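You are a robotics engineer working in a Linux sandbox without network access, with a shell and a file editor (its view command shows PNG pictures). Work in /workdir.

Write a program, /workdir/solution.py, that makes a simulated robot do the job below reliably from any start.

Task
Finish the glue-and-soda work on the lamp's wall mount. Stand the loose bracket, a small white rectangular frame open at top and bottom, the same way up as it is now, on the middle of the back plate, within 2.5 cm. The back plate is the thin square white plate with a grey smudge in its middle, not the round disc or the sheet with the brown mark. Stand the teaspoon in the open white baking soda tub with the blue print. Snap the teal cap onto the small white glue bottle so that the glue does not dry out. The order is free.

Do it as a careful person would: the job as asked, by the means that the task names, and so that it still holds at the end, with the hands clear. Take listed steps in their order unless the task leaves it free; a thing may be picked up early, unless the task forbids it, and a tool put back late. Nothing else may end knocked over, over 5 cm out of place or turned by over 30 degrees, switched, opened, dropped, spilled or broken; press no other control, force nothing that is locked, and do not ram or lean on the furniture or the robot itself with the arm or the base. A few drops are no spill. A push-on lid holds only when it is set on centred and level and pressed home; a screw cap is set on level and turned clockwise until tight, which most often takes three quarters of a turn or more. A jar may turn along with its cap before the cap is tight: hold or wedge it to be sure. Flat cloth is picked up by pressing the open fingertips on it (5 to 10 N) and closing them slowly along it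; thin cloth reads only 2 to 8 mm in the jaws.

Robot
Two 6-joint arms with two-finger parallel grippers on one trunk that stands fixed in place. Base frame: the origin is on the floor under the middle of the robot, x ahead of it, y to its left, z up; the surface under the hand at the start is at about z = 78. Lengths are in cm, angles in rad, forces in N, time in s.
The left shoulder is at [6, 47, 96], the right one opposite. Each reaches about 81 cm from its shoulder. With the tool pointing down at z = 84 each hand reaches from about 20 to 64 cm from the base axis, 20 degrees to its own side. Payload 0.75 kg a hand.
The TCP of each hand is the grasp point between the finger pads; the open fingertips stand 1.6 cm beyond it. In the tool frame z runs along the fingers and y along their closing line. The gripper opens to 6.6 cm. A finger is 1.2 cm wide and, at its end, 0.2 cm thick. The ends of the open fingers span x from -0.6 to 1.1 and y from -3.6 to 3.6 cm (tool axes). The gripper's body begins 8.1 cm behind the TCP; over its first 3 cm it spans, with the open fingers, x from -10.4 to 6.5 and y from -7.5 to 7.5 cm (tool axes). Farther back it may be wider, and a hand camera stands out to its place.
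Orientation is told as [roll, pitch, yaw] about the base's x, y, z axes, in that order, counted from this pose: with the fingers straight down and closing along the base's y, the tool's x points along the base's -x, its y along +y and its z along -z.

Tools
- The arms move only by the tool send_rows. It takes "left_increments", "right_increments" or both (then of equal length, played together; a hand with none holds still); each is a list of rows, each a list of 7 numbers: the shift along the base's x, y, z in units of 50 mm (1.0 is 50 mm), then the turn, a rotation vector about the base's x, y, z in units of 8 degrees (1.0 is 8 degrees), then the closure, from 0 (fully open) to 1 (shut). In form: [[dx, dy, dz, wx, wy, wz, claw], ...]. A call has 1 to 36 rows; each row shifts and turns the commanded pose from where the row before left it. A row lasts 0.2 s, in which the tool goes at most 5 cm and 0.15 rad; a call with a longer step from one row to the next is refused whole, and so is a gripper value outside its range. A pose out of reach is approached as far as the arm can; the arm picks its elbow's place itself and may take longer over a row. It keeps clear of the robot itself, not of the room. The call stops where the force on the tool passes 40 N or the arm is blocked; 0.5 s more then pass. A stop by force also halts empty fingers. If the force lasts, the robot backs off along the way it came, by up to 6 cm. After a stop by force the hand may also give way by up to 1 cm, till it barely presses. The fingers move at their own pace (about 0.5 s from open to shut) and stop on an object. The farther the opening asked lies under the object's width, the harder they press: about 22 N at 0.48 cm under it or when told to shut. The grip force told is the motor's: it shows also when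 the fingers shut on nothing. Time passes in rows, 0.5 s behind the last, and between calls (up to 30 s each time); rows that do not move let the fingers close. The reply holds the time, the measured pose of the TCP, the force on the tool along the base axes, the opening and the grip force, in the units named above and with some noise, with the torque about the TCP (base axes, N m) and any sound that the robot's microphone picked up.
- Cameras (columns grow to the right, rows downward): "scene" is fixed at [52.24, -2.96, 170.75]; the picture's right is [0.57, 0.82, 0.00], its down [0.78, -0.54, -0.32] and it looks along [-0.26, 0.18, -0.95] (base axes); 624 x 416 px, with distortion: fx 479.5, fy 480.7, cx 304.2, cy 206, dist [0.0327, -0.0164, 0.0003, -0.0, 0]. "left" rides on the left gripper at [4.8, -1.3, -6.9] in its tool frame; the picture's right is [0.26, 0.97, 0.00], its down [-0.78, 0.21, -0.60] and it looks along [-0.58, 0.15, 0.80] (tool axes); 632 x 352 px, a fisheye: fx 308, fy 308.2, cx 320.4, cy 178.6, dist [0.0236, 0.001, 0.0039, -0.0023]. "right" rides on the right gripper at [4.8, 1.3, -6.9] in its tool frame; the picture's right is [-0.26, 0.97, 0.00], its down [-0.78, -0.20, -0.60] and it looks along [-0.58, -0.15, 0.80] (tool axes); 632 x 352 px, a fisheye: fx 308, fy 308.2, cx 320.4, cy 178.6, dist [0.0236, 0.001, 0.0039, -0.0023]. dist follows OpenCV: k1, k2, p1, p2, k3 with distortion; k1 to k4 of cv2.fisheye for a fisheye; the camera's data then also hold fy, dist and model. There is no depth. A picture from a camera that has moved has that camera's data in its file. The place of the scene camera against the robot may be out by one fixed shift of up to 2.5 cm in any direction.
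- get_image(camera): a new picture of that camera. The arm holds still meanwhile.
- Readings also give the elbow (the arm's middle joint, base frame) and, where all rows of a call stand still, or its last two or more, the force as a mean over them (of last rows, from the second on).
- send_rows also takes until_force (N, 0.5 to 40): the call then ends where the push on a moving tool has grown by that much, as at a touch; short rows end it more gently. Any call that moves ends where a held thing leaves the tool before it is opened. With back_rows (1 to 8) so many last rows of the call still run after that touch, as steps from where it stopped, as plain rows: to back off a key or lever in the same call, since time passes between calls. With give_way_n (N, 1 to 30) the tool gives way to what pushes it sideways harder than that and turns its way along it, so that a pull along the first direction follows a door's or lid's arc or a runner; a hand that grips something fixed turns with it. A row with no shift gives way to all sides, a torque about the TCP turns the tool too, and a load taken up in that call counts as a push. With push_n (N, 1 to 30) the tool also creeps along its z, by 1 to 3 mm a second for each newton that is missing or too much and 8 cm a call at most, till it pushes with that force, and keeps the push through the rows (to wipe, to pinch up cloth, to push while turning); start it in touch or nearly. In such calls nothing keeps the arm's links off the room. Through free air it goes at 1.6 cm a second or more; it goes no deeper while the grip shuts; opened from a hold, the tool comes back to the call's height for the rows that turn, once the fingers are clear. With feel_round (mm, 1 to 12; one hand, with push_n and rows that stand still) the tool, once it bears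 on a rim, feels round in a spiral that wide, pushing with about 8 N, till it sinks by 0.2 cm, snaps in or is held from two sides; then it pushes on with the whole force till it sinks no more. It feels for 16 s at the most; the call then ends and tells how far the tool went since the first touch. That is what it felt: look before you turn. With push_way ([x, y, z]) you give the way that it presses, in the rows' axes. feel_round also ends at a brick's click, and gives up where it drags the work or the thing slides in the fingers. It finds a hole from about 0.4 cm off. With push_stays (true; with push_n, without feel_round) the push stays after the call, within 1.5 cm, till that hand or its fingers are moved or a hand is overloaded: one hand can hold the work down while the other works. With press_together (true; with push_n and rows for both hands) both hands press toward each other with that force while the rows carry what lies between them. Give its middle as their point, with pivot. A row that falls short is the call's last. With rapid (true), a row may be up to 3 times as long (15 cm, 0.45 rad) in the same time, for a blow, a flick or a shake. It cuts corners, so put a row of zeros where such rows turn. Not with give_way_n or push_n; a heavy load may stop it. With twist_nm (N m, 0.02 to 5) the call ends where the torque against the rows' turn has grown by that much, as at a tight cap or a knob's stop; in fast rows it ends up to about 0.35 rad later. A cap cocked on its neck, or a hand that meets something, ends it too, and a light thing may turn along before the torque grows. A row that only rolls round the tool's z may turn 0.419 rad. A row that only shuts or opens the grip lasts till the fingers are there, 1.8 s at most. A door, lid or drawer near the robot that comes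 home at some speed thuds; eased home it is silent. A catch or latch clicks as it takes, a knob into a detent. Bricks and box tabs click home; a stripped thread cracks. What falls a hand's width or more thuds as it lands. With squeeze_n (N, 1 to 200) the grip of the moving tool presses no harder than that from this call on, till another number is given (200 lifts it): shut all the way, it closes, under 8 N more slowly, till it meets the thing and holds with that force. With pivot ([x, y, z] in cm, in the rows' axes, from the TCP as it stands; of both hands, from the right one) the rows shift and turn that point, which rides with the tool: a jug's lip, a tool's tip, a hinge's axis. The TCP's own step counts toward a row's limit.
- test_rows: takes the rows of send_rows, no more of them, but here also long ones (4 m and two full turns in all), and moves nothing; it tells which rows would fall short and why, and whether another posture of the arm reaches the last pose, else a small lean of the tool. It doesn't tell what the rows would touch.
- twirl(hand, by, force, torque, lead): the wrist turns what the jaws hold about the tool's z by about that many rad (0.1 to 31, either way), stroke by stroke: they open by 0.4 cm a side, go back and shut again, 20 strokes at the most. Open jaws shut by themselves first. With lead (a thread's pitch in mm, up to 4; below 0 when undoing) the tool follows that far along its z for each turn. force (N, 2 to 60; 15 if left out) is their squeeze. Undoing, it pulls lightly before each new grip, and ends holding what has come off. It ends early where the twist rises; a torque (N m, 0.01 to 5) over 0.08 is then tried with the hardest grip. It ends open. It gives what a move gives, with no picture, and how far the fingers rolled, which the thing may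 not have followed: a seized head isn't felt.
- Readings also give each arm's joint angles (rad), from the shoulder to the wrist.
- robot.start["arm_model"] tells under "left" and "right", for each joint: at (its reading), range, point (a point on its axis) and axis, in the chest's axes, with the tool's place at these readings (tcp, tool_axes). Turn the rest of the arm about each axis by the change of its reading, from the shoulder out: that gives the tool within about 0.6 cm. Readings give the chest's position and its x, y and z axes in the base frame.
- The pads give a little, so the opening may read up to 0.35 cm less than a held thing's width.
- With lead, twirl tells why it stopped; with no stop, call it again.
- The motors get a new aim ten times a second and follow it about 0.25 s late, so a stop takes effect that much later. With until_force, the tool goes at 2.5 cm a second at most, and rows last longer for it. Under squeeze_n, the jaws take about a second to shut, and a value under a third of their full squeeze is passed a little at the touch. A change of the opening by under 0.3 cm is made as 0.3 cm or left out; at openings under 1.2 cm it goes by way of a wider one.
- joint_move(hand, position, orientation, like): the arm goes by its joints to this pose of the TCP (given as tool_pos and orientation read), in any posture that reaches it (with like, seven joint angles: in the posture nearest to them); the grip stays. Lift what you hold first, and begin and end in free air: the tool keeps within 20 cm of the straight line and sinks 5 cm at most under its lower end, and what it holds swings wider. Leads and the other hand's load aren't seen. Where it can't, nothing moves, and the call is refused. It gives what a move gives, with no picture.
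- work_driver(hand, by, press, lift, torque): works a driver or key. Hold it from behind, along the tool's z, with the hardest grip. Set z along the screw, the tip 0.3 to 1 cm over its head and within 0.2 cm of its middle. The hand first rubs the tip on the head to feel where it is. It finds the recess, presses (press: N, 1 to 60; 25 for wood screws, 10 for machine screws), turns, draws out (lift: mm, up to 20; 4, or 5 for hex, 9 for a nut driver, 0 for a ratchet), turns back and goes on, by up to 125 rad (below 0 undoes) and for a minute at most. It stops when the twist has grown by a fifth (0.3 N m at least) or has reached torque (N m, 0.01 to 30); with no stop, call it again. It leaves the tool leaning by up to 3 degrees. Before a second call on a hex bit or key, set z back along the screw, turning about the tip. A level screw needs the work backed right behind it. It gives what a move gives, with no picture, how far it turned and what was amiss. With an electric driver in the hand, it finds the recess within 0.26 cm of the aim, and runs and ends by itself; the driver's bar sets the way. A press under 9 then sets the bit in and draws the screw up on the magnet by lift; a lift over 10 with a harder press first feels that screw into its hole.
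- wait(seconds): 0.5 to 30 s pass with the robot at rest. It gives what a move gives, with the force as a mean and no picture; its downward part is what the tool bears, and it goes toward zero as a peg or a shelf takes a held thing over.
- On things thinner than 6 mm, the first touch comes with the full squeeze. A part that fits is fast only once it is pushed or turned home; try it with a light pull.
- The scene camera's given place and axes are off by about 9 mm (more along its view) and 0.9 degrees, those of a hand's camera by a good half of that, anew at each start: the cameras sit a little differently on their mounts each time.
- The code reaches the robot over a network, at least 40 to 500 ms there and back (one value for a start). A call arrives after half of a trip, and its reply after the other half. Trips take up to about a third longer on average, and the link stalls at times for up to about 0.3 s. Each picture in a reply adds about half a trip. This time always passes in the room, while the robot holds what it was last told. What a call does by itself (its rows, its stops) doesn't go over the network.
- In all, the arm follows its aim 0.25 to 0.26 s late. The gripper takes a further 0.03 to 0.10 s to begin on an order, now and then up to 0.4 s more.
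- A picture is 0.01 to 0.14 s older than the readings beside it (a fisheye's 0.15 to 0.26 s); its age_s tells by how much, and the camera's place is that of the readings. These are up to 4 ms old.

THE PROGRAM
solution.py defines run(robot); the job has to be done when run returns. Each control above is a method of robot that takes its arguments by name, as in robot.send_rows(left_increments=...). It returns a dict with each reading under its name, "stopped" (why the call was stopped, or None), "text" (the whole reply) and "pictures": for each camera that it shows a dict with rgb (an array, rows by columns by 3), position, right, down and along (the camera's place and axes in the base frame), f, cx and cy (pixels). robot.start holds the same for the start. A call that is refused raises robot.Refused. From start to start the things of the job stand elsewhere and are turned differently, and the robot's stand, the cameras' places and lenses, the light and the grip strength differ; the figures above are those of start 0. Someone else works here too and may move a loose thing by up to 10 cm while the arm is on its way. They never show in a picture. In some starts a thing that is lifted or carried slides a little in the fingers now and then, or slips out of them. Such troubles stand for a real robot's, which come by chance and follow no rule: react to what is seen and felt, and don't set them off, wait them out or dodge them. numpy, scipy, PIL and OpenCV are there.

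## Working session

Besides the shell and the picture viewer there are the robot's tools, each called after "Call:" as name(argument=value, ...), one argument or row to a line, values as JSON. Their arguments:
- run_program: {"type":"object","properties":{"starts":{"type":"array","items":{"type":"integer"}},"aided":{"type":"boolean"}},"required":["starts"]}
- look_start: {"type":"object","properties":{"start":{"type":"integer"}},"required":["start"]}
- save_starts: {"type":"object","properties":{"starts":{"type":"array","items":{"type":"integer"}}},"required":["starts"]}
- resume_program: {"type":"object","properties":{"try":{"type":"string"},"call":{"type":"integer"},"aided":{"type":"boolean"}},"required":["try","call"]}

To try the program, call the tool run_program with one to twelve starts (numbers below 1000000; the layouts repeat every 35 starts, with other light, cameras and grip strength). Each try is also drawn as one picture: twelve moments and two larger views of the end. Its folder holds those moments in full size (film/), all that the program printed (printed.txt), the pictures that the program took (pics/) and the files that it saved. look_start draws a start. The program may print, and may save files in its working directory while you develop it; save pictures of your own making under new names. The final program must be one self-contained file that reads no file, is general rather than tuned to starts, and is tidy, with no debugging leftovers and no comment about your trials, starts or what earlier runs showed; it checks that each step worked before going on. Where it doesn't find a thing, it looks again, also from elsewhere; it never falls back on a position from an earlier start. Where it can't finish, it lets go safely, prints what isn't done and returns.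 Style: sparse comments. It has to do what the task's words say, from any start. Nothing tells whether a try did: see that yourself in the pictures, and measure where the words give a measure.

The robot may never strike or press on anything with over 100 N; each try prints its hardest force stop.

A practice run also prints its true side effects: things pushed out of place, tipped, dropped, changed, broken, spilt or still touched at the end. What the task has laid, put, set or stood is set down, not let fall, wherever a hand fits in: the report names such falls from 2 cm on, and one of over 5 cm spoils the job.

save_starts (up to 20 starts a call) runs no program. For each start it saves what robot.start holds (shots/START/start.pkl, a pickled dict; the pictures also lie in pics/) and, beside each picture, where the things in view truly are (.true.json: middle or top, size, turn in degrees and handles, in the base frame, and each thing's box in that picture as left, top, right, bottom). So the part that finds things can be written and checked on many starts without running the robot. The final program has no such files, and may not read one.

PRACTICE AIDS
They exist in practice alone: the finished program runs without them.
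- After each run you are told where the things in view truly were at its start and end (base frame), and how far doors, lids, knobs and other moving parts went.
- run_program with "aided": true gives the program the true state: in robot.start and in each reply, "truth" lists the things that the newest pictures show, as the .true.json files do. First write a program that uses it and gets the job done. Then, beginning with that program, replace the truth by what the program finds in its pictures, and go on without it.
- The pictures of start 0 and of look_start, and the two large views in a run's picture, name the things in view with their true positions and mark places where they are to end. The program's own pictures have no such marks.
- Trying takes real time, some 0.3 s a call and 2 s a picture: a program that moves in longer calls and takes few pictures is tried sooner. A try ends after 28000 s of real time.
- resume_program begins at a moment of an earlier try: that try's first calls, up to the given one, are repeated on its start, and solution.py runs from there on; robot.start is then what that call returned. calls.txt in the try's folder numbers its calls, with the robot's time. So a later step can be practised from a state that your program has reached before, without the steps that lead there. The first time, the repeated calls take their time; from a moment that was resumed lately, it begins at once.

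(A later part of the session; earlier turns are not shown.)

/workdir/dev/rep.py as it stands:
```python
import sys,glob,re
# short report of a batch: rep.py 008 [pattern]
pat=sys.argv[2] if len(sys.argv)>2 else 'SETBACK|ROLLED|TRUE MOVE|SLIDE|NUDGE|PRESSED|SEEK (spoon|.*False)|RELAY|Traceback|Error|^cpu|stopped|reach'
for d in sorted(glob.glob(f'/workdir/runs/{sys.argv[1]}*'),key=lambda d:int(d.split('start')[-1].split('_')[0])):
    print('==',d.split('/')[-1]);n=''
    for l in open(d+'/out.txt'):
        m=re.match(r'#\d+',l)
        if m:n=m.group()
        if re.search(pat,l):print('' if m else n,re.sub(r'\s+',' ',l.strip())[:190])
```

Call:
run_program(
  starts=[25,26,29,30,31,32,33,19,27],
  aided=true,
)

```text
start 25: the program ran to its end; ended at 320 s after 169 calls; force stops 0; side effects: none; picture: runs/016_start25/film.png
truly, at the start (base frame, cm): bracket box middle [29.1, 6.1, 80.0], turned -90.0 degrees; back plate middle [40.2, 21.4, 78.1], turned 79.0 degrees; teaspoon middle [46.6, -21.6, 78.7], turned 58.0 degrees; soda tub middle [50.8, -6.9, 81.5], turned 118.0 degrees; instant glue bottle middle [39.7, 3.2, 82.3], turned 135.0 degrees; glue cap middle [33.0, 0.0, 79.4], turned -90.0 degrees; pipe lamp body middle [60.8, 16.0, 83.6], turned -114.0 degrees; marked pipe middle [57.0, 43.0, 84.8], turned -90.0 degrees; small powder cup middle [62.3, 2.8, 79.6], turned -90.0 degrees
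truly, at the end (base frame, cm): bracket box middle [40.2, 21.4, 80.2], turned 19.0 degrees; back plate middle [40.2, 21.4, 78.1], turned 79.0 degrees; teaspoon middle [53.6, -5.7, 83.9], turned -156.0 degrees; soda tub middle [50.9, -6.9, 81.5], turned 117.0 degrees; instant glue bottle middle [39.6, 3.4, 82.3], turned 134.0 degrees; marked pipe middle [57.0, 43.0, 84.8], turned -90.0 degrees; top disc middle [55.0, 60.0, 78.1], turned -90.0 degrees; pipe cradle middle [57.0, 43.0, 79.8], turned -90.0 degrees; paper sheet middle [60.5, -50.0, 78.0], its own corners [[49.7, -35.3, 78.0], [50.3, -65.0, 78.0], [71.3, -64.7, 78.0], [70.7, -35.0, 78.0]], 100% lying open; pencil middle [58.7, -68.5, 78.4], turned 4.0 degrees; drawing compass middle [58.2, -73.5, 78.6], turned 0.0 degrees; flattened pipe sheet middle [56.5, 75.5, 79.9], turned -93.0 degrees
done: stand the bracket on the back plate
done: snap the cap onto the glue bottle
done: stand the teaspoon in the soda tub

start 26: the program ran to its end; ended at 255 s after 154 calls; force stops 0; side effects: none; picture: runs/016_start26/film.png
truly, at the start (base frame, cm): bracket box middle [33.5, 18.8, 80.0], turned -90.0 degrees; back plate middle [45.0, 25.0, 78.1], turned -17.0 degrees; teaspoon middle [46.6, -20.8, 78.7], turned 0.0 degrees; soda tub middle [42.0, 4.3, 81.5], turned -5.0 degrees; instant glue bottle middle [32.2, -1.2, 82.3], turned -74.0 degrees; glue cap middle [33.0, 5.0, 79.4], turned -90.0 degrees; pipe lamp body middle [60.8, 21.0, 83.6], turned -114.0 degrees; small powder cup middle [62.3, 7.8, 79.6], turned -90.0 degrees; marked pipe middle [57.0, 48.0, 84.8], turned -90.0 degrees
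truly, at the end (base frame, cm): bracket box middle [45.1, 25.0, 80.2], turned 179.0 degrees; back plate middle [45.0, 25.0, 78.1], turned -16.0 degrees; teaspoon middle [42.7, 7.1, 83.8], turned -102.0 degrees; soda tub middle [42.0, 4.4, 81.5], turned -5.0 degrees; instant glue bottle middle [32.1, -1.3, 82.3], turned -75.0 degrees; pencil middle [58.7, -63.5, 78.4], turned 4.0 degrees; drawing compass middle [58.2, -68.5, 78.6], turned 0.0 degrees; paper sheet middle [60.5, -45.0, 78.0], its own corners [[49.7, -30.3, 78.0], [50.3, -60.0, 78.0], [71.3, -59.7, 78.0], [70.7, -30.0, 78.0]], 100% lying open; compass leg middle [59.6, -70.9, 78.6], turned to 12.0 degrees (shut 0.0, open 75.0)
truly, parts that move: compass leg turns from 0 (shut) to 75 (open) degrees: 12 at the start, 12 to 12 on the way, 12 at the end; kitchen scale tare button slides from 0 (shut) to 2 (open) mm: -0 at the start, -0 to -0 on the way, -0 at the end
done: stand the bracket on the back plate
done: snap the cap onto the glue bottle
done: stand the teaspoon in the soda tub

start 29: the program ran to its end; ended at 255 s after 155 calls; force stops 0; side effects: none; picture: runs/016_start29/film.png
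truly, at the start (base frame, cm): bracket box middle [29.3, 29.4, 80.0], turned -90.0 degrees; back plate middle [43.0, 15.8, 78.1], turned -99.0 degrees; teaspoon middle [48.7, -13.7, 78.7], turned -82.0 degrees; soda tub middle [59.6, -3.1, 81.5], turned 60.0 degrees; instant glue bottle middle [37.7, -6.6, 82.3], turned 51.0 degrees; glue cap middle [33.0, 5.0, 79.4], turned -90.0 degrees; pipe lamp body middle [60.8, 21.0, 83.6], turned -114.0 degrees; small powder cup middle [62.3, 7.8, 79.6], turned -90.0 degrees
truly, at the end (base frame, cm): bracket box middle [43.0, 15.9, 80.2], turned -159.0 degrees; back plate middle [43.0, 15.8, 78.1], turned -99.0 degrees; teaspoon middle [60.7, -1.2, 83.4], turned -118.0 degrees; soda tub middle [59.6, -3.1, 81.5], turned 60.0 degrees; instant glue bottle middle [37.7, -6.6, 82.3], turned 51.0 degrees; marked pipe middle [57.0, 48.0, 84.8], turned -90.0 degrees; pipe cradle middle [57.0, 48.0, 79.8], turned -90.0 degrees; pencil middle [58.7, -63.5, 78.4], turned 4.0 degrees; drawing compass middle [58.2, -68.5, 78.6], turned 0.0 degrees; paper sheet middle [60.5, -45.0, 78.0], its own corners [[49.7, -30.3, 78.0], [50.3, -60.0, 78.0], [71.3, -59.7, 78.0], [70.7, -30.0, 78.0]], 100% lying open; compass leg middle [59.6, -70.9, 78.6], turned to 12.0 degrees (shut 0.0, open 75.0)
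truly, parts that move: compass leg turns from 0 (shut) to 75 (open) degrees: 12 at the start, 12 to 12 on the way, 12 at the end; kitchen scale tare button slides from 0 (shut) to 2 (open) mm: -0 at the start, -0 to -0 on the way, -0 at the end
done: stand the bracket on the back plate
done: snap the cap onto the glue bottle
done: stand the teaspoon in the soda tub

start 30: the program ran to its end; ended at 298 s after 154 calls; force stops 0; side effects: none; picture: runs/016_start30/film.png
truly, at the start (base frame, cm): bracket box middle [33.9, 30.6, 80.0], turned -90.0 degrees; back plate middle [45.8, 23.7, 78.1], turned -149.0 degrees; teaspoon middle [47.0, -16.8, 78.7], turned 157.0 degrees; soda tub middle [39.3, 6.1, 81.5], turned 92.0 degrees; instant glue bottle middle [42.3, -5.1, 82.3], turned -66.0 degrees; glue cap middle [33.0, 5.0, 79.4], turned -90.0 degrees; pipe lamp body middle [60.8, 21.0, 83.6], turned -114.0 degrees; small powder cup middle [62.3, 7.8, 79.6], turned -90.0 degrees
truly, at the end (base frame, cm): bracket box middle [45.7, 23.8, 80.2], turned -29.0 degrees; back plate middle [45.8, 23.7, 78.1], turned -149.0 degrees; teaspoon middle [41.3, 7.7, 83.7], turned -140.0 degrees; soda tub middle [39.3, 6.1, 81.5], turned 92.0 degrees; instant glue bottle middle [42.3, -5.2, 82.3], turned -66.0 degrees; marked pipe middle [57.0, 48.0, 84.8], turned -90.0 degrees; pipe cradle middle [57.0, 48.0, 79.8], turned -90.0 degrees; top disc middle [55.0, 65.0, 78.1], turned -90.0 degrees; pencil middle [58.7, -63.5, 78.4], turned 4.0 degrees; drawing compass middle [58.2, -68.5, 78.6], turned 0.0 degrees; paper sheet middle [60.5, -45.0, 78.0], its own corners [[49.7, -30.3, 78.0], [50.3, -60.0, 78.0], [71.3, -59.7, 78.0], [70.7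, -30.0, 78.0]], 100% lying open
truly, parts that move: compass leg turns from 0 (shut) to 75 (open) degrees: 12 at the start, 12 to 12 on the way, 12 at the end; test lamp switch turns from -12 (shut) to 12 (open) degrees: -12 at the start, -12 to -12 on the way, -12 at the end; kitchen scale tare button slides from 0 (shut) to 2 (open) mm: -0 at the start, -0 to -0 on the way, -0 at the end
done: stand the bracket on the back plate
done: snap the cap onto the glue bottle
done: stand the teaspoon in the soda tub

start 31: the program ran to its end; ended at 247 s after 157 calls; force stops 0; side effects: none; picture: runs/016_start31/film.png
truly, at the start (base frame, cm): bracket box middle [47.4, 5.6, 80.0], turned -90.0 degrees; back plate middle [42.0, 25.0, 78.1], turned -158.0 degrees; teaspoon middle [55.7, -17.5, 78.7], turned -14.0 degrees; soda tub middle [51.4, -5.0, 81.5], turned -90.0 degrees; instant glue bottle middle [33.3, -4.8, 82.3], turned 6.0 degrees; glue cap middle [38.0, 0.0, 79.4], turned -90.0 degrees; pipe lamp body middle [65.8, 16.0, 83.6], turned -114.0 degrees
truly, at the end (base frame, cm): bracket box middle [41.9, 24.9, 80.2], turned -98.0 degrees; back plate middle [42.0, 25.0, 78.1], turned -158.0 degrees; teaspoon middle [51.5, -2.4, 83.7], turned -101.0 degrees; soda tub middle [51.4, -5.0, 81.5], turned -90.0 degrees; instant glue bottle middle [33.3, -4.7, 82.3], turned 6.0 degrees
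truly, parts that move: kitchen scale tare button slides from 0 (shut) to 2 (open) mm: -0 at the start, -0 to -0 on the way, -0 at the end
done: stand the bracket on the back plate
done: snap the cap onto the glue bottle
done: stand the teaspoon in the soda tub

start 32: the program ran to its end; ended at 395 s after 228 calls; force stops 0; side effects: none; picture: runs/016_start32/film.png
truly, at the start (base frame, cm): bracket box middle [31.7, 6.8, 80.0], turned -90.0 degrees; back plate middle [48.2, 27.9, 78.1], turned 109.0 degrees; teaspoon middle [48.8, -12.9, 78.7], turned 128.0 degrees; soda tub middle [53.1, 1.3, 81.5], turned -67.0 degrees; instant glue bottle middle [42.9, -3.6, 82.3], turned -16.0 degrees; glue cap middle [38.0, 5.0, 79.4], turned -90.0 degrees; pipe lamp body middle [65.8, 21.0, 83.6], turned -114.0 degrees
truly, at the end (base frame, cm): bracket box middle [48.4, 27.8, 80.2], turned -101.0 degrees; back plate middle [48.1, 28.0, 78.1], turned 108.0 degrees; teaspoon middle [53.8, 4.4, 84.0], turned -99.0 degrees; soda tub middle [53.1, 1.4, 81.5], turned -67.0 degrees; instant glue bottle middle [42.9, -3.5, 82.3], turned -16.0 degrees; marked pipe middle [62.0, 48.0, 84.8], turned -90.0 degrees; pipe cradle middle [62.0, 48.0, 79.8], turned -90.0 degrees; top disc middle [60.0, 65.0, 78.1], turned -90.0 degrees
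stand the bracket on the back plate: the bracket is not where it was expected
snap the cap onto the glue bottle: the bottle is not where it was expected
snap the cap onto the glue bottle: the cap has not ended as it should
snap the cap onto the glue bottle: the cap is out of reach
snap the cap onto the glue bottle: the cap is out of reach
snap the cap onto the glue bottle: the cap is out of reach
snap the cap onto the glue bottle: the cap is out of reach
snap the cap onto the glue bottle: the cap is out of reach
snap the cap onto the glue bottle: the cap is out of reach
snap the cap onto the glue bottle: the cap is out of reach
snap the cap onto the glue bottle: the cap is out of reach
done: stand the bracket on the back plate
NOT DONE: snap the cap onto the glue bottle
done: stand the teaspoon in the soda tub

start 33: the program ran to its end; ended at 312 s after 157 calls; force stops 0; side effects: none; picture: runs/016_start33/film.png
truly, at the start (base frame, cm): bracket box middle [38.5, -0.9, 80.0], turned -90.0 degrees; back plate middle [44.7, 10.3, 78.1], turned 87.0 degrees; teaspoon middle [38.6, -35.2, 78.7], turned -94.0 degrees; soda tub middle [54.0, -11.1, 81.5], turned -93.0 degrees; instant glue bottle middle [40.0, -18.2, 82.3], turned 176.0 degrees; glue cap middle [33.0, 0.0, 79.4], turned -90.0 degrees; pipe lamp body middle [60.8, 16.0, 83.6], turned -114.0 degrees; small powder cup middle [62.3, 2.8, 79.6], turned -90.0 degrees
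truly, at the end (base frame, cm): bracket box middle [44.7, 10.2, 80.2], turned -123.0 degrees; back plate middle [44.7, 10.3, 78.1], turned 87.0 degrees; teaspoon middle [54.7, -8.2, 83.9], turned -100.0 degrees; soda tub middle [54.0, -11.0, 81.5], turned -93.0 degrees; instant glue bottle middle [40.0, -18.2, 82.3], turned 176.0 degrees; marked pipe middle [57.0, 43.0, 84.8], turned -90.0 degrees; top disc middle [55.0, 60.0, 78.1], turned -90.0 degrees; pipe cradle middle [57.0, 43.0, 79.8], turned -90.0 degrees; glue cap middle [40.0, -18.2, 86.0], turned -109.0 degrees; paper sheet middle [60.5, -50.0, 78.0], its own corners [[49.7, -35.3, 78.0], [50.2, -65.0, 78.0], [71.2, -64.7, 78.0], [70.7, -35.0, 78.0]], 100% lying open; pencil middle [58.6, -68.5, 78.4], turned 4.0 degrees; drawing compass middle [58.1, -73.5, 78.6], turned 0.0 degrees
truly, parts that move: kitchen scale tare button slides from 0 (shut) to 2 (open) mm: -0 at the start, -0 to -0 on the way, -0 at the end
done: stand the bracket on the back plate
done: snap the cap onto the glue bottle
done: stand the teaspoon in the soda tub

start 19: the program ran to its end; ended at 275 s after 167 calls; force stops 0; side effects: none; picture: runs/016_start19/film.png
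truly, at the start (base frame, cm): bracket box middle [46.3, 8.2, 80.0], turned -90.0 degrees; back plate middle [45.5, 25.6, 78.1], turned 90.0 degrees; teaspoon middle [34.5, -19.4, 78.7], turned 37.0 degrees; soda tub middle [48.8, -7.7, 81.5], turned -112.0 degrees; instant glue bottle middle [39.0, -2.4, 82.3], turned -70.0 degrees; glue cap middle [33.0, 0.0, 79.4], turned -90.0 degrees; pipe lamp body middle [60.8, 16.0, 83.6], turned -114.0 degrees
truly, at the end (base frame, cm): bracket box middle [45.6, 25.5, 80.2], turned -120.0 degrees; back plate middle [45.5, 25.6, 78.1], turned 89.0 degrees; teaspoon middle [48.2, -5.2, 83.7], turned -78.0 degrees; soda tub middle [48.8, -7.8, 81.5], turned -112.0 degrees; instant glue bottle middle [38.9, -2.4, 82.3], turned -70.0 degrees; marked pipe middle [57.0, 43.0, 84.8], turned -90.0 degrees; paper sheet middle [60.5, -50.0, 78.0], its own corners [[49.7, -35.3, 78.0], [50.3, -65.0, 78.0], [71.3, -64.7, 78.0], [70.7, -35.0, 78.0]], 100% lying open; pencil middle [58.7, -68.5, 78.4], turned 4.0 degrees; drawing compass middle [58.2, -73.5, 78.6], turned 0.0 degrees
truly, parts that move: test lamp switch turns from -12 (shut) to 12 (open) degrees: -12 at the start, -12 to -12 on the way, -12 at the end
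snap the cap onto the glue bottle: the bottle is not where it was expected
done: stand the bracket on the back plate
done: snap the cap onto the glue bottle
done: stand the teaspoon in the soda tub

start 27: the program ran to its end; ended at 274 s after 155 calls; force stops 0; side effects: none; picture: runs/016_start27/film.png
truly, at the start (base frame, cm): bracket box middle [41.5, 26.7, 80.0], turned -90.0 degrees; back plate middle [51.9, 28.2, 78.1], turned 6.0 degrees; teaspoon middle [47.5, -19.5, 78.7], turned 50.0 degrees; soda tub middle [51.1, 12.7, 81.5], turned -111.0 degrees; instant glue bottle middle [32.5, 12.5, 82.3], turned 82.0 degrees; glue cap middle [38.0, 10.0, 79.4], turned -90.0 degrees
truly, at the end (base frame, cm): bracket box middle [51.9, 28.2, 80.2], turned -114.0 degrees; back plate middle [51.9, 28.2, 78.1], turned 6.0 degrees; teaspoon middle [52.8, 11.0, 83.6], turned 135.0 degrees; soda tub middle [51.1, 12.7, 81.5], turned -111.0 degrees; instant glue bottle middle [32.4, 12.4, 82.3], turned 82.0 degrees; marked pipe middle [62.0, 53.0, 84.8], turned -90.0 degrees; pipe cradle middle [62.0, 53.0, 79.8], turned -90.0 degrees; drawing compass middle [63.1, -63.5, 78.6], turned 0.0 degrees; pencil middle [63.6, -58.5, 78.4], turned 4.0 degrees; glue cap middle [32.4, 12.4, 86.0], turned -93.0 degrees; top disc middle [60.0, 70.0, 78.1], turned -90.0 degrees
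truly, parts that move: test lamp switch turns from -12 (shut) to 12 (open) degrees: -12 at the start, -12 to -12 on the way, -12 at the end; kitchen scale tare button slides from 0 (shut) to 2 (open) mm: -0 at the start, -0 to -0 on the way, -0 at the end
done: stand the bracket on the back plate
done: snap the cap onto the glue bottle
done: stand the teaspoon in the soda tub
```

```bash
cd /workdir; python3 dev/rep.py 016 | cut -c1-170 | grep -v "out of reach" | head -70
```

```text
== 016_start19
#68 SETBACK #68 the bottle is not where it was expected
#96 PRESSED True steps 12 F [ 5 5 6 5 7 11 11 14 14 15 23 20 6] off [ 0.08 -0.12 -0.29]
#156 SEEK spoon True 2 0.58 [48.36 -5.49 83.59] [48.2, -5.2, 83.7]
#167 cpu 44 calls 167
== 016_start25
#105 PRESSED True steps 11 F [ 6 6 8 6 8 10 10 15 15 19 19 11] off [ 0.19 0.17 -0.2 ]
#157 SEEK spoon True 2 0.51 [53.95 -5.9 83.67] [53.6, -5.7, 83.9]
#169 cpu 46 calls 169
== 016_start26
#83 PRESSED True steps 7 F [ 3 4 7 12 14 16 15 3] off [-0.13 -0.01 -0.11]
#143 SEEK spoon True 2 0.57 [42.29 6.57 83.59] [42.7, 7.1, 83.8]
#154 cpu 40 calls 154
== 016_start27
#84 PRESSED True steps 8 F [ 6 2 6 13 13 16 18 18 8] off [ 0.03 -0.05 -0.27]
#144 SEEK spoon True 2 0.42 [52.78 11.14 83.4 ] [52.8, 11.0, 83.6]
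#155 cpu 41 calls 155
== 016_start29
#91 PRESSED True steps 7 F [ 5 3 8 8 12 13 16 8] off [ 0.02 0.11 -0.16]
#143 SEEK spoon True 2 0.56 [61.06 -0.86 83.4 ] [60.7, -1.2, 83.4]
#155 cpu 40 calls 155
== 016_start30
#90 PRESSED True steps 6 F [ 0 4 9 12 9 9 5] off [ 0.02 0.02 -0.21]
#142 SEEK spoon True 2 0.53 [41.08 7.88 83.67] [41.3, 7.7, 83.7]
#154 cpu 42 calls 154
== 016_start31
#30 SLIDE bracket
#86 PRESSED True steps 9 F [ 6 5 4 9 9 10 14 15 18 4] off [ 0.08 -0.13 -0.1 ]
#146 SEEK spoon True 2 0.6 [51.81 -3.05 83.69] [51.5, -2.4, 83.7]
#157 cpu 42 calls 157
== 016_start32
#20 TRUE MOVE bracket ([31.7, 6.8, 80.0], 0) -> [36.7, 13.8, 80.0] 0 hand [33.49 6.66 85.68]
#20 SETBACK #20 the bracket is not where it was expected
#80 SETBACK #80 the bottle is not where it was expected
#109 PRESSED False steps 13 F [ 4 5 6 6 10 9 12 10 16 17 17 18 19 9] off [ 0.09 -0.02 -0.91]
#114 TRUE MOVE bottle ([43.2, -3.7, 82.4], 4) -> [42.9, -3.5, 82.3] 0 hand [ 32.18 2.33 100.29]
#116 SETBACK #116 the cap has not ended as it should
#187 SEEK spoon True 2 0.48 [53.84 4.13 83.91] [53.8, 4.4, 84.0]
#228 cpu 63 calls 228
== 016_start33
#93 PRESSED True steps 7 F [ 6 6 10 10 12 18 21 10] off [ 0.11 0.06 -0.33]
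#145 SEEK spoon True 2 0.54 [54.52 -8.52 83.28] [54.7, -8.2, 83.9]
#157 cpu 43 calls 157
```

```bash
cd /workdir && awk '/PLAN cap/{f=1} f{print} /SEEK cap/{n++; if(n==2) exit}' runs/016_start32/out.txt | sed 's/  */ /g' | cut -c1-175 | head -110
```

```text
PLAN cap left hold 0 [-0.79 0.81 1.45 -0.68 0.6 1.3 ] tool z [-0. -0.5 -0.87] x [ 0. 0.87 -0.5 ]
#61 l n=17 [36.3 7.37 98.12] w 6.6 F [-10.9 14.8 -3.5] err [-0.29 0.1 -1.2 ] 1.6
#62 LOOK left +tub 0.69/0.8/0 +spo 0.63/0.7/0 +bot 0.33/1.0/0 +cap 0.73/0.6/0
#63 l n=4 [35.14 10.17 99.92] w 6.6 F [-13.4 16.4 -7.8] err [ 0.16 -0.02 0.14] 0.7
#64 LOOK left +pla 0.77/0.5/1 +tub 0.65/0.6/2 +bra 0.53/0.8/0 +spo 0.61/0.8/1 +bot 0.35/1.0/0 +cap 0.72/1.0/1
#65 l n=0 [35.2 10.13 99.84] w 3.2 F [-8.3 12.7 -5.1] 
#66 l n=8 [37.9 9.75 88.51] w 3.2 F [ 14.4 -12. -2.4] err [-0.05 0.15 -0.05] 1.6
#67 LOOK left +tub 0.55/0.8/0 +bot 0.47/0.5/2 +cap 0.68/1.0/2
#68 l n=5 [37.6 7.69 84.91] w 3.2 F [-11.4 10.2 3.8] err [-0.41 0.18 -0.09] 0.6
#69 LOOK left +tub 0.53/0.6/1 +cap 0.63/1.0/1
#70 l n=2 [38.06 6.53 83.35] w 3.2 F [-9.9 10.1 4. ] err [0.07 0.02 0.07] 0.2
#71 LOOK left +tub 0.45/0.6/0 +bot 0.35/0.3/1 +cap 0.64/1.0/0
#72 l n=2 [38.05 5.87 81.96] w 3.2 F [-10. 10.6 4.5] err [ 0.05 0.14 -0.02] 0.1
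#73 LOOK left +tub 0.41/0.6/0 +bot 0.28/0.3/0 +cap 0.66/1.0/0
#74 l n=1 [38.08 5.35 81.25] w 3.2 F [-10.1 11.2 4.8] err [0.08 0.08 0.05] 0.1
#75 l n=1 [37.97 4.98 80.66] w 3.2 F [-8.7 10.8 5.8] err [-0.04 0.01 -0.02] 0.2
#76 l n=0 [38. 4.87 80.69] w 1.28 F [-7.9 8.8 4.1] 
#77 l n=5 [37.96 4.91 83.32] w 1.28 F [-3. 2.3 -8.5] err [-0.04 0.03 -0.34] 0.4
#78 LOOK left +tub 0.47/0.8/0 +capH 0.70/0.8/1
 held cap est [37.93 4.84 82.04] tilt 0.9 true [37.9, 5.0, 82.1] 1 | relerr [ 0.05 -0.12 -0.06] true [-5. 8.6 -0.2] tgt tilt 0
#79 l n=9 [43.25 -3.66 91.96] w 1.28 F [-12.5 16.2 -2.8] err [ 0.38 -0.07 -0.21] 1.6
#80 LOOK left +tub 0.76/0.8/0 +spo 0.57/0.6/2 -bot 0.18/0.3/2 +capH 0.77/0.8/2
 held cap est [43.37 -3.69 90.68] tilt 1.1 true [43.2, -3.5, 90.9] 2 | relerr [ 0.19 -0.16 -0.22] true [0.3 0.1 8.6] tgt tilt 0

SETBACK #80 the bottle is not where it was expected
#81 l n=0 [43.3 -3.68 92.04] w 1.28 F [-10. 13.9 -1.2] 
#82 l n=9 [36.9 19.28 93.14] w 1.28 F [11.7 -9.8 -0.7] err [-0.15 -0.23 1.16] 1.3
#83 LOOK scene +pla 0.86/0.9/0 +tub 0.81/1.0/0 -bra 0.30/1.0/0 +spo 0.60/1.0/0
 held cap est [36.99 19.28 91.81] tilt 1.4 true [36.8, 19.4, 92.0] 1 | relerr [ 0.22 -0.09 -0.19] true [-6.1 23. 9.7] tgt tilt 0
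HUNT bottle [42.86 -3.63 78. ] [42.9, -3.6, 82.3]
#84 l n=8 [42.85 -3.23 91.02] w 1.28 F [-14.9 20.8 -2.7] err [ 0.05 0.42 -1.3 ] 1.4
#85 LOOK left +tub 0.74/0.9/0 +bot 0.41/0.6/2 +capH 0.78/0.7/1
 held cap est [42.87 -3.21 89.61] tilt 1.6 true [42.7, -3.0, 89.9] 3 | relerr [ 0.14 -0.15 -0.29] true [-0.2 0.6 7.6] tgt tilt 0
#86 l n=1 [43.04 -3.77 91.26] w 1.28 F [ 6.2 -6.7 5.5] err [ 0.19 -0.12 0.32] 0.7
#87 LOOK left +tub 0.75/0.8/0 +spo 0.36/0.4/1 +bot 0.31/0.4/1 +capH 0.77/0.7/1
 held cap est [43.14 -3.85 89.88] tilt 0.6 true [43.0, -3.6, 90.1] 1 | relerr [ 0.09 -0.17 -0.22] true [0.1 0. 7.8] tgt tilt 0
#88 l n=2 [42.74 -3.79 90.24] w 1.28 F [ 3.4 -5.2 6.6] err [-0.12 -0.12 0.09] 0.5
#89 LOOK left +tub 0.74/0.9/0 +bot 0.40/0.5/0 +capH 0.78/0.7/0
 held cap est [42.85 -3.87 88.84] tilt 0.6 true [42.6, -3.6, 89.1] 1 | relerr [ 0.19 -0.18 -0.26] true [-0.3 0. 6.8] tgt tilt 0
AIM cap [-0.93 0.93 0.97 -0.05 0.73 0.15] tool z [ 0.27 -0.42 -0.87] x [-0.42 0.76 -0.49]
#90 l n=1 [42.95 -3.6 89.92] w 1.28 F [ 6.7 -7.4 4.3] err [0.11 0.05 0.06] 0.5
#91 LOOK left +tub 0.74/0.9/0 +bot 0.43/0.5/0 +capH 0.78/0.8/0
 held cap est [43.06 -3.66 88.54] tilt 0.3 true [42.9, -3.4, 88.8] 2 | relerr [ 0.1 -0.18 -0.27] true [0. 0.2 6.5] tgt tilt 0
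#92 l n=2 [42.69 -3.79 89.09] w 1.28 F [ 4.7 -6. 7. ] err [-0.15 -0.14 0.13] 0.7
#93 LOOK left +tub 0.70/1.0/0 +bot 0.40/0.5/1 +capH 0.77/0.7/0
 held cap est [42.78 -3.84 87.69] tilt 0.7 true [42.6, -3.6, 88.0] 1 | relerr [ 0.12 -0.14 -0.31] true [-0.3 0. 5.7] tgt tilt 1
#94 l n=2 [43.14 -3.9 89.09] w 1.28 F [ 9. -14.2 12.9] err [ 0.31 -0.25 0.92] 1.8
#95 LOOK left +tub 0.73/0.9/0 -bot 0.16/0.5/11 +capH 0.77/0.8/0
 held cap est [43.32 -4.03 87.72] tilt 1.6 true [43.1, -3.8, 88.0] 3 | relerr [ 0.46 -0.24 -0.18] true [-0.1 -0.1 5.6] tgt tilt 4
PRESS
#96 l n=1 [42.65 -3.26 87.89] w 1.3 F [ 3.2 -3.6 4.3] 
#97 l n=1 [42.76 -3.39 87.36] w 1.3 F [-0.4 0. 4.9] 
#98 l n=1 [42.99 -3.66 87.2 ] w 1.3 F [ 4.3 -6.7 6.1] 
#99 l n=1 [43. -3.79 87.18] w 1.28 F [-1. 2.4 6.1] 
#100 l n=1 [42.98 -3.78 87.16] w 1.28 F [ 7.3 -8.9 10.4] 
#101 l n=1 [42.93 -3.72 87.16] w 1.28 F [ 0.8 -1. 8.6] 
#102 l n=1 [42.92 -3.71 87.16] w 1.28 F [ 3.8 -3.2 11.5] 
#103 l n=1 [42.88 -3.64 87.11] w 1.3 F [-2.7 6.4 10.1] 
#104 l n=1 [42.88 -3.67 87.12] w 1.3 F [ 6.5 -8.6 15.6] 
#105 l n=1 [42.91 -3.71 87.04] w 1.3 F [ 10.2 -10.9 16.7] 
#106 l n=1 [42.9 -3.7 87.01] w 1.3 F [ 3.1 -2.2 17.2] 
#107 l n=1 [42.84 -3.64 86.51] w 1.32 F [ 5.8 -7. 17.8] 
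#108 l n=1 [42.89 -3.68 86.49] w 1.32 F [ 6.8 -6.9 19.4] 
#109 l n=4 [42.91 -3.66 86.46] w 1.32 F [ 1.1 -3.3 8.7] 
PRESSED False steps 13 F [ 4 5 6 6 10 9 12 10 16 17 17 18 19 9] off [ 0.09 -0.02 -0.91]
#110 l n=0 [42.79 -3.21 85.55] w 3.22 F [-1. -0.1 3.5] 
#111 l n=9 [42.13 -2.18 91.69] w 3.22 F [-0.3 1.2 -9.7] err [-0.03 0.06 -0.77] 1.1
#112 l n=6 [ 32.34 2.22 100.33] w 3.22 F [ 9.8 -18.2 2.5] err [ 0.19 -0.33 0.99] 1.8
#113 l n=0 [ 32.24 2.32 100.39] w 6.6 F [ 8.3 -15.1 1.4] 
#114 LOOK left +pla 0.84/0.6/1 +tub 0.70/0.9/0 +bra 0.55/1.0/0 +spo 0.64/1.0/1 +bot 0.54/0.7/1 +cap 0.76/1.0/4
 TRUE MOVE bottle ([43.2, -3.7, 82.4], 4) -> [42.9, -3.5, 82.3] 0 hand [ 32.18 2.33 100.29]
#115 l n=8 [39.58 8.31 99.43] w 6.6 F [ 14.9 -16.9 3.8] err [ 0.13 -0.03 0.05] 2.1
#116 LOOK left +tub 0.67/0.9/0 +spo 0.50/0.8/1 +bot 0.39/0.7/1 +cap 0.58/1.0/15
SEEK cap True 2 0.7 [42.9 -3.73 85.82] [42.8, -3.5, 86.1]

SETBACK #116 the cap has not ended as it should
#117 l n=16 [ 30.01 51.85 106.27] w 6.6 F [12.5 1.4 5.2] err [ 0.02 -0.05 1.2 ] 1.5
#118 LOOK scene +pla 0.86/0.9/0 +tub 0.81/1.0/0 +bra 0.30/1.0/0 +spo 0.60/1.0/0 +bot 0.79/0.5/1 +cap 0.70/1.0/1
#119 l n=19 [31.92 2.57 98.01] w 6.6 F [-7.7 16.6 -3.3] err [-0.22 0.06 -1.33] 1.7
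#120 LOOK left +pla 0.84/0.7/0 +tub 0.70/0.8/0 +bra 0.56/1.0/0 +spo 0.65/1.0/0 +bot 0.55/0.7/3 +cap 0.73/1.0/2
#121 l n=8 [39.71 8.42 99.28] w 6.6 F [ 5.9 -8.2 -3.4] err [ 0.12 0.07 -0.1 ] 1.9
#122 LOOK left +tub 0.66/0.9/0 +spo 0.48/0.8/0 +bot 0.39/0.7/0 +cap 0.63/1.0/1
SEEK cap True 2 0.69 [42.98 -3.68 85.93] [42.8, -3.5, 86.1]
```

```bash
cd /workdir && cat > dev/capstat.py <<'E'
import sys,glob,re
import numpy as np
for d in sorted(g for p in sys.argv[1:] for g in glob.glob(f'/workdir/runs/{p}*')):
    rows=[];on=False;o=''
    for l in open(d+'/out.txt'):
        if l.startswith('AIM cap'):on=True;aim=[float(x) for x in re.findall(r'-?\d+\.\d*',l)]
        m=re.search(r'held cap.*relerr \[(.*?)\] true \[(.*?)\] tgt tilt (\d+)',l)
        if m:rows.append([*map(float,m.group(1).split()),*map(float,m.group(2).split()),float(m.group(3))])
        if l.startswith('PRESSED'):o=l.split()[1]+' '+l.split(']')[0].split()[-2];break
    if not on:continue
    r=np.array(rows)[-3:]
    print(d.split('/')[-1].ljust(12),'elbow %.2f'%aim[2],'tz %.2f'%aim[8],'relerr',r[-2,:3],'|',' '.join('%.2f@%.1f/%d'%(np.hypot(*x[3:5]),x[5],x[6]) for x in r),o)
E
python3 dev/capstat.py 010 011 014 016
```

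```text
010_start11  elbow 1.19 tz -0.98 relerr [ 0.06  0.05 -0.11] | 0.20@6.4/0 0.10@5.3/0 0.10@4.6/1 True 14
010_start12  elbow 0.63 tz -0.98 relerr [-0.03  0.01 -0.19] | 0.14@6.7/0 0.22@5.2/0 0.14@4.5/1 True 18
010_start13  elbow 1.05 tz -1.00 relerr [ 0.03 -0.02 -0.21] | 0.20@6.3/0 0.14@5.4/0 0.20@5.2/0 True 16
010_start4   elbow 1.16 tz -0.97 relerr [ 0.04  0.04 -0.07] | 0.10@6.6/0 0.10@5.5/0 0.10@4.6/0 True 10
010_start7   elbow 1.53 tz -0.87 relerr [ 0.09  0.11 -0.34] | 0.00@7.1/0 0.10@5.8/0 0.22@4.9/0 True 17
010_start8   elbow 1.33 tz -0.98 relerr [-0.   -0.05 -0.01] | 0.10@6.5/0 0.10@5.2/0 0.00@4.6/0 True 23
011_start14  elbow 0.74 tz -1.00 relerr [ 0.21 -0.06 -0.45] | 0.14@6.6/0 0.30@5.9/0 0.10@5.2/0 True 20
011_start15  elbow 1.46 tz -0.96 relerr [ 0.08  0.05 -0.19] | 0.10@6.6/0 0.14@5.4/0 0.14@4.7/0 True 22
011_start16  elbow 0.98 tz -0.96 relerr [ 0.04  0.01 -0.27] | 0.10@6.5/0 0.10@5.9/0 0.10@4.7/0 True 20
011_start17  elbow 1.63 tz -0.96 relerr [ 0.03  0.01 -0.21] | 0.14@6.7/0 0.10@5.6/0 0.00@4.7/0 True 20
011_start18  elbow 1.59 tz -0.96 relerr [ 0.01  0.01 -0.16] | 0.00@6.8/0 0.22@5.5/0 0.10@4.7/0 True 15
011_start19  elbow 0.69 tz -1.00 relerr [ 0.04  0.04 -0.16] | 0.10@6.4/0 0.10@5.6/0 0.14@4.4/1 True 24
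011_start20  elbow 1.16 tz -1.00 relerr [ 0.04 -0.09 -0.19] | 0.10@6.5/0 0.10@5.6/0 0.10@4.7/0 False 18
011_start21  elbow 0.81 tz -0.97 relerr [-0.11 -0.04  0.02] | 0.14@6.0/0 0.10@5.0/0 0.41@5.4/0 True 23
011_start22  elbow 1.98 tz -0.97 relerr [ 0.03  0.05 -0.2 ] | 0.10@6.6/0 0.14@5.3/0 0.14@4.7/0 True 15
011_start23  elbow 1.11 tz -0.96 relerr [ 0.05 -0.09 -0.12] | 0.10@6.6/0 0.22@5.4/0 0.10@4.5/0 True 23
014_start14  elbow 1.09 tz -0.97 relerr [ 0.16 -0.08 -0.49] | 0.00@7.2/0 0.30@6.0/0 0.30@5.0/1 False F
014_start15  elbow 1.56 tz -0.96 relerr [ 0.1   0.   -0.16] | 0.14@6.5/0 0.10@5.4/0 0.10@4.6/0 False F
014_start19  elbow 1.12 tz -0.88 relerr [ 0.24 -0.03 -0.41] | 0.32@6.5/0 0.41@6.0/0 0.22@5.7/2 False F
014_start20  elbow 1.14 tz -1.00 relerr [ 0.15 -0.1  -0.18] | 0.00@6.4/0 0.10@5.6/0 0.22@4.6/1 False F
014_start24  elbow 1.78 tz -0.98 relerr [ 0.16  0.06 -0.39] | 0.20@6.5/0 0.22@5.7/0 0.14@5.0/0 False F
014_start27  elbow 1.46 tz -1.00 relerr [ 0.06  0.05 -0.31] | 0.00@6.4/0 0.00@5.6/0 0.10@4.8/0 False F
014_start28  elbow 1.78 tz -0.98 relerr [ 0.06 -0.01 -0.05] | 0.00@6.6/0 0.10@5.4/0 0.10@4.5/0 False F
014_start34  elbow 1.03 tz -0.97 relerr [ 0.19 -0.14 -0.42] | 0.32@6.6/0 0.20@6.0/0 0.22@4.7/2 False F
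016_start19  elbow 1.13 tz -0.88 relerr [ 0.11 -0.   -0.27] | 0.10@6.7/0 0.14@5.8/0 0.14@4.7/0 True 20
016_start25  elbow 1.05 tz -0.88 relerr [ 0.04  0.04 -0.1 ] | 0.00@6.4/0 0.22@6.1/0 0.14@4.8/1 True 19
016_start26  elbow 1.06 tz -0.96 relerr [ 0.04  0.05 -0.06] | 0.10@6.6/0 0.00@5.8/0 0.00@4.9/0 True 15
016_start27  elbow 1.45 tz -1.00 relerr [ 0.05 -0.   -0.28] | 0.14@6.7/0 0.10@5.4/0 0.10@4.9/0 True 18
016_start29  elbow 1.25 tz -0.97 relerr [ 0.02  0.04 -0.13] | 0.10@6.7/0 0.10@5.5/0 0.22@4.6/1 True 16
016_start30  elbow 1.06 tz -0.97 relerr [ 0.01  0.02 -0.13] | 0.10@6.5/0 0.00@5.5/0 0.00@4.8/0 True 9
016_start31  elbow 1.14 tz -0.86 relerr [ 0.04 -0.14 -0.11] | 0.10@6.6/0 0.10@5.4/0 0.10@4.5/0 True 18
016_start32  elbow 0.97 tz -0.87 relerr [ 0.12 -0.14 -0.31] | 0.20@6.5/0 0.30@5.7/1 0.14@5.6/4 False 19
016_start33  elbow 1.63 tz -0.97 relerr [ 0.1   0.07 -0.26] | 0.00@6.5/0 0.10@5.6/0 0.14@4.8/0 True 21
```

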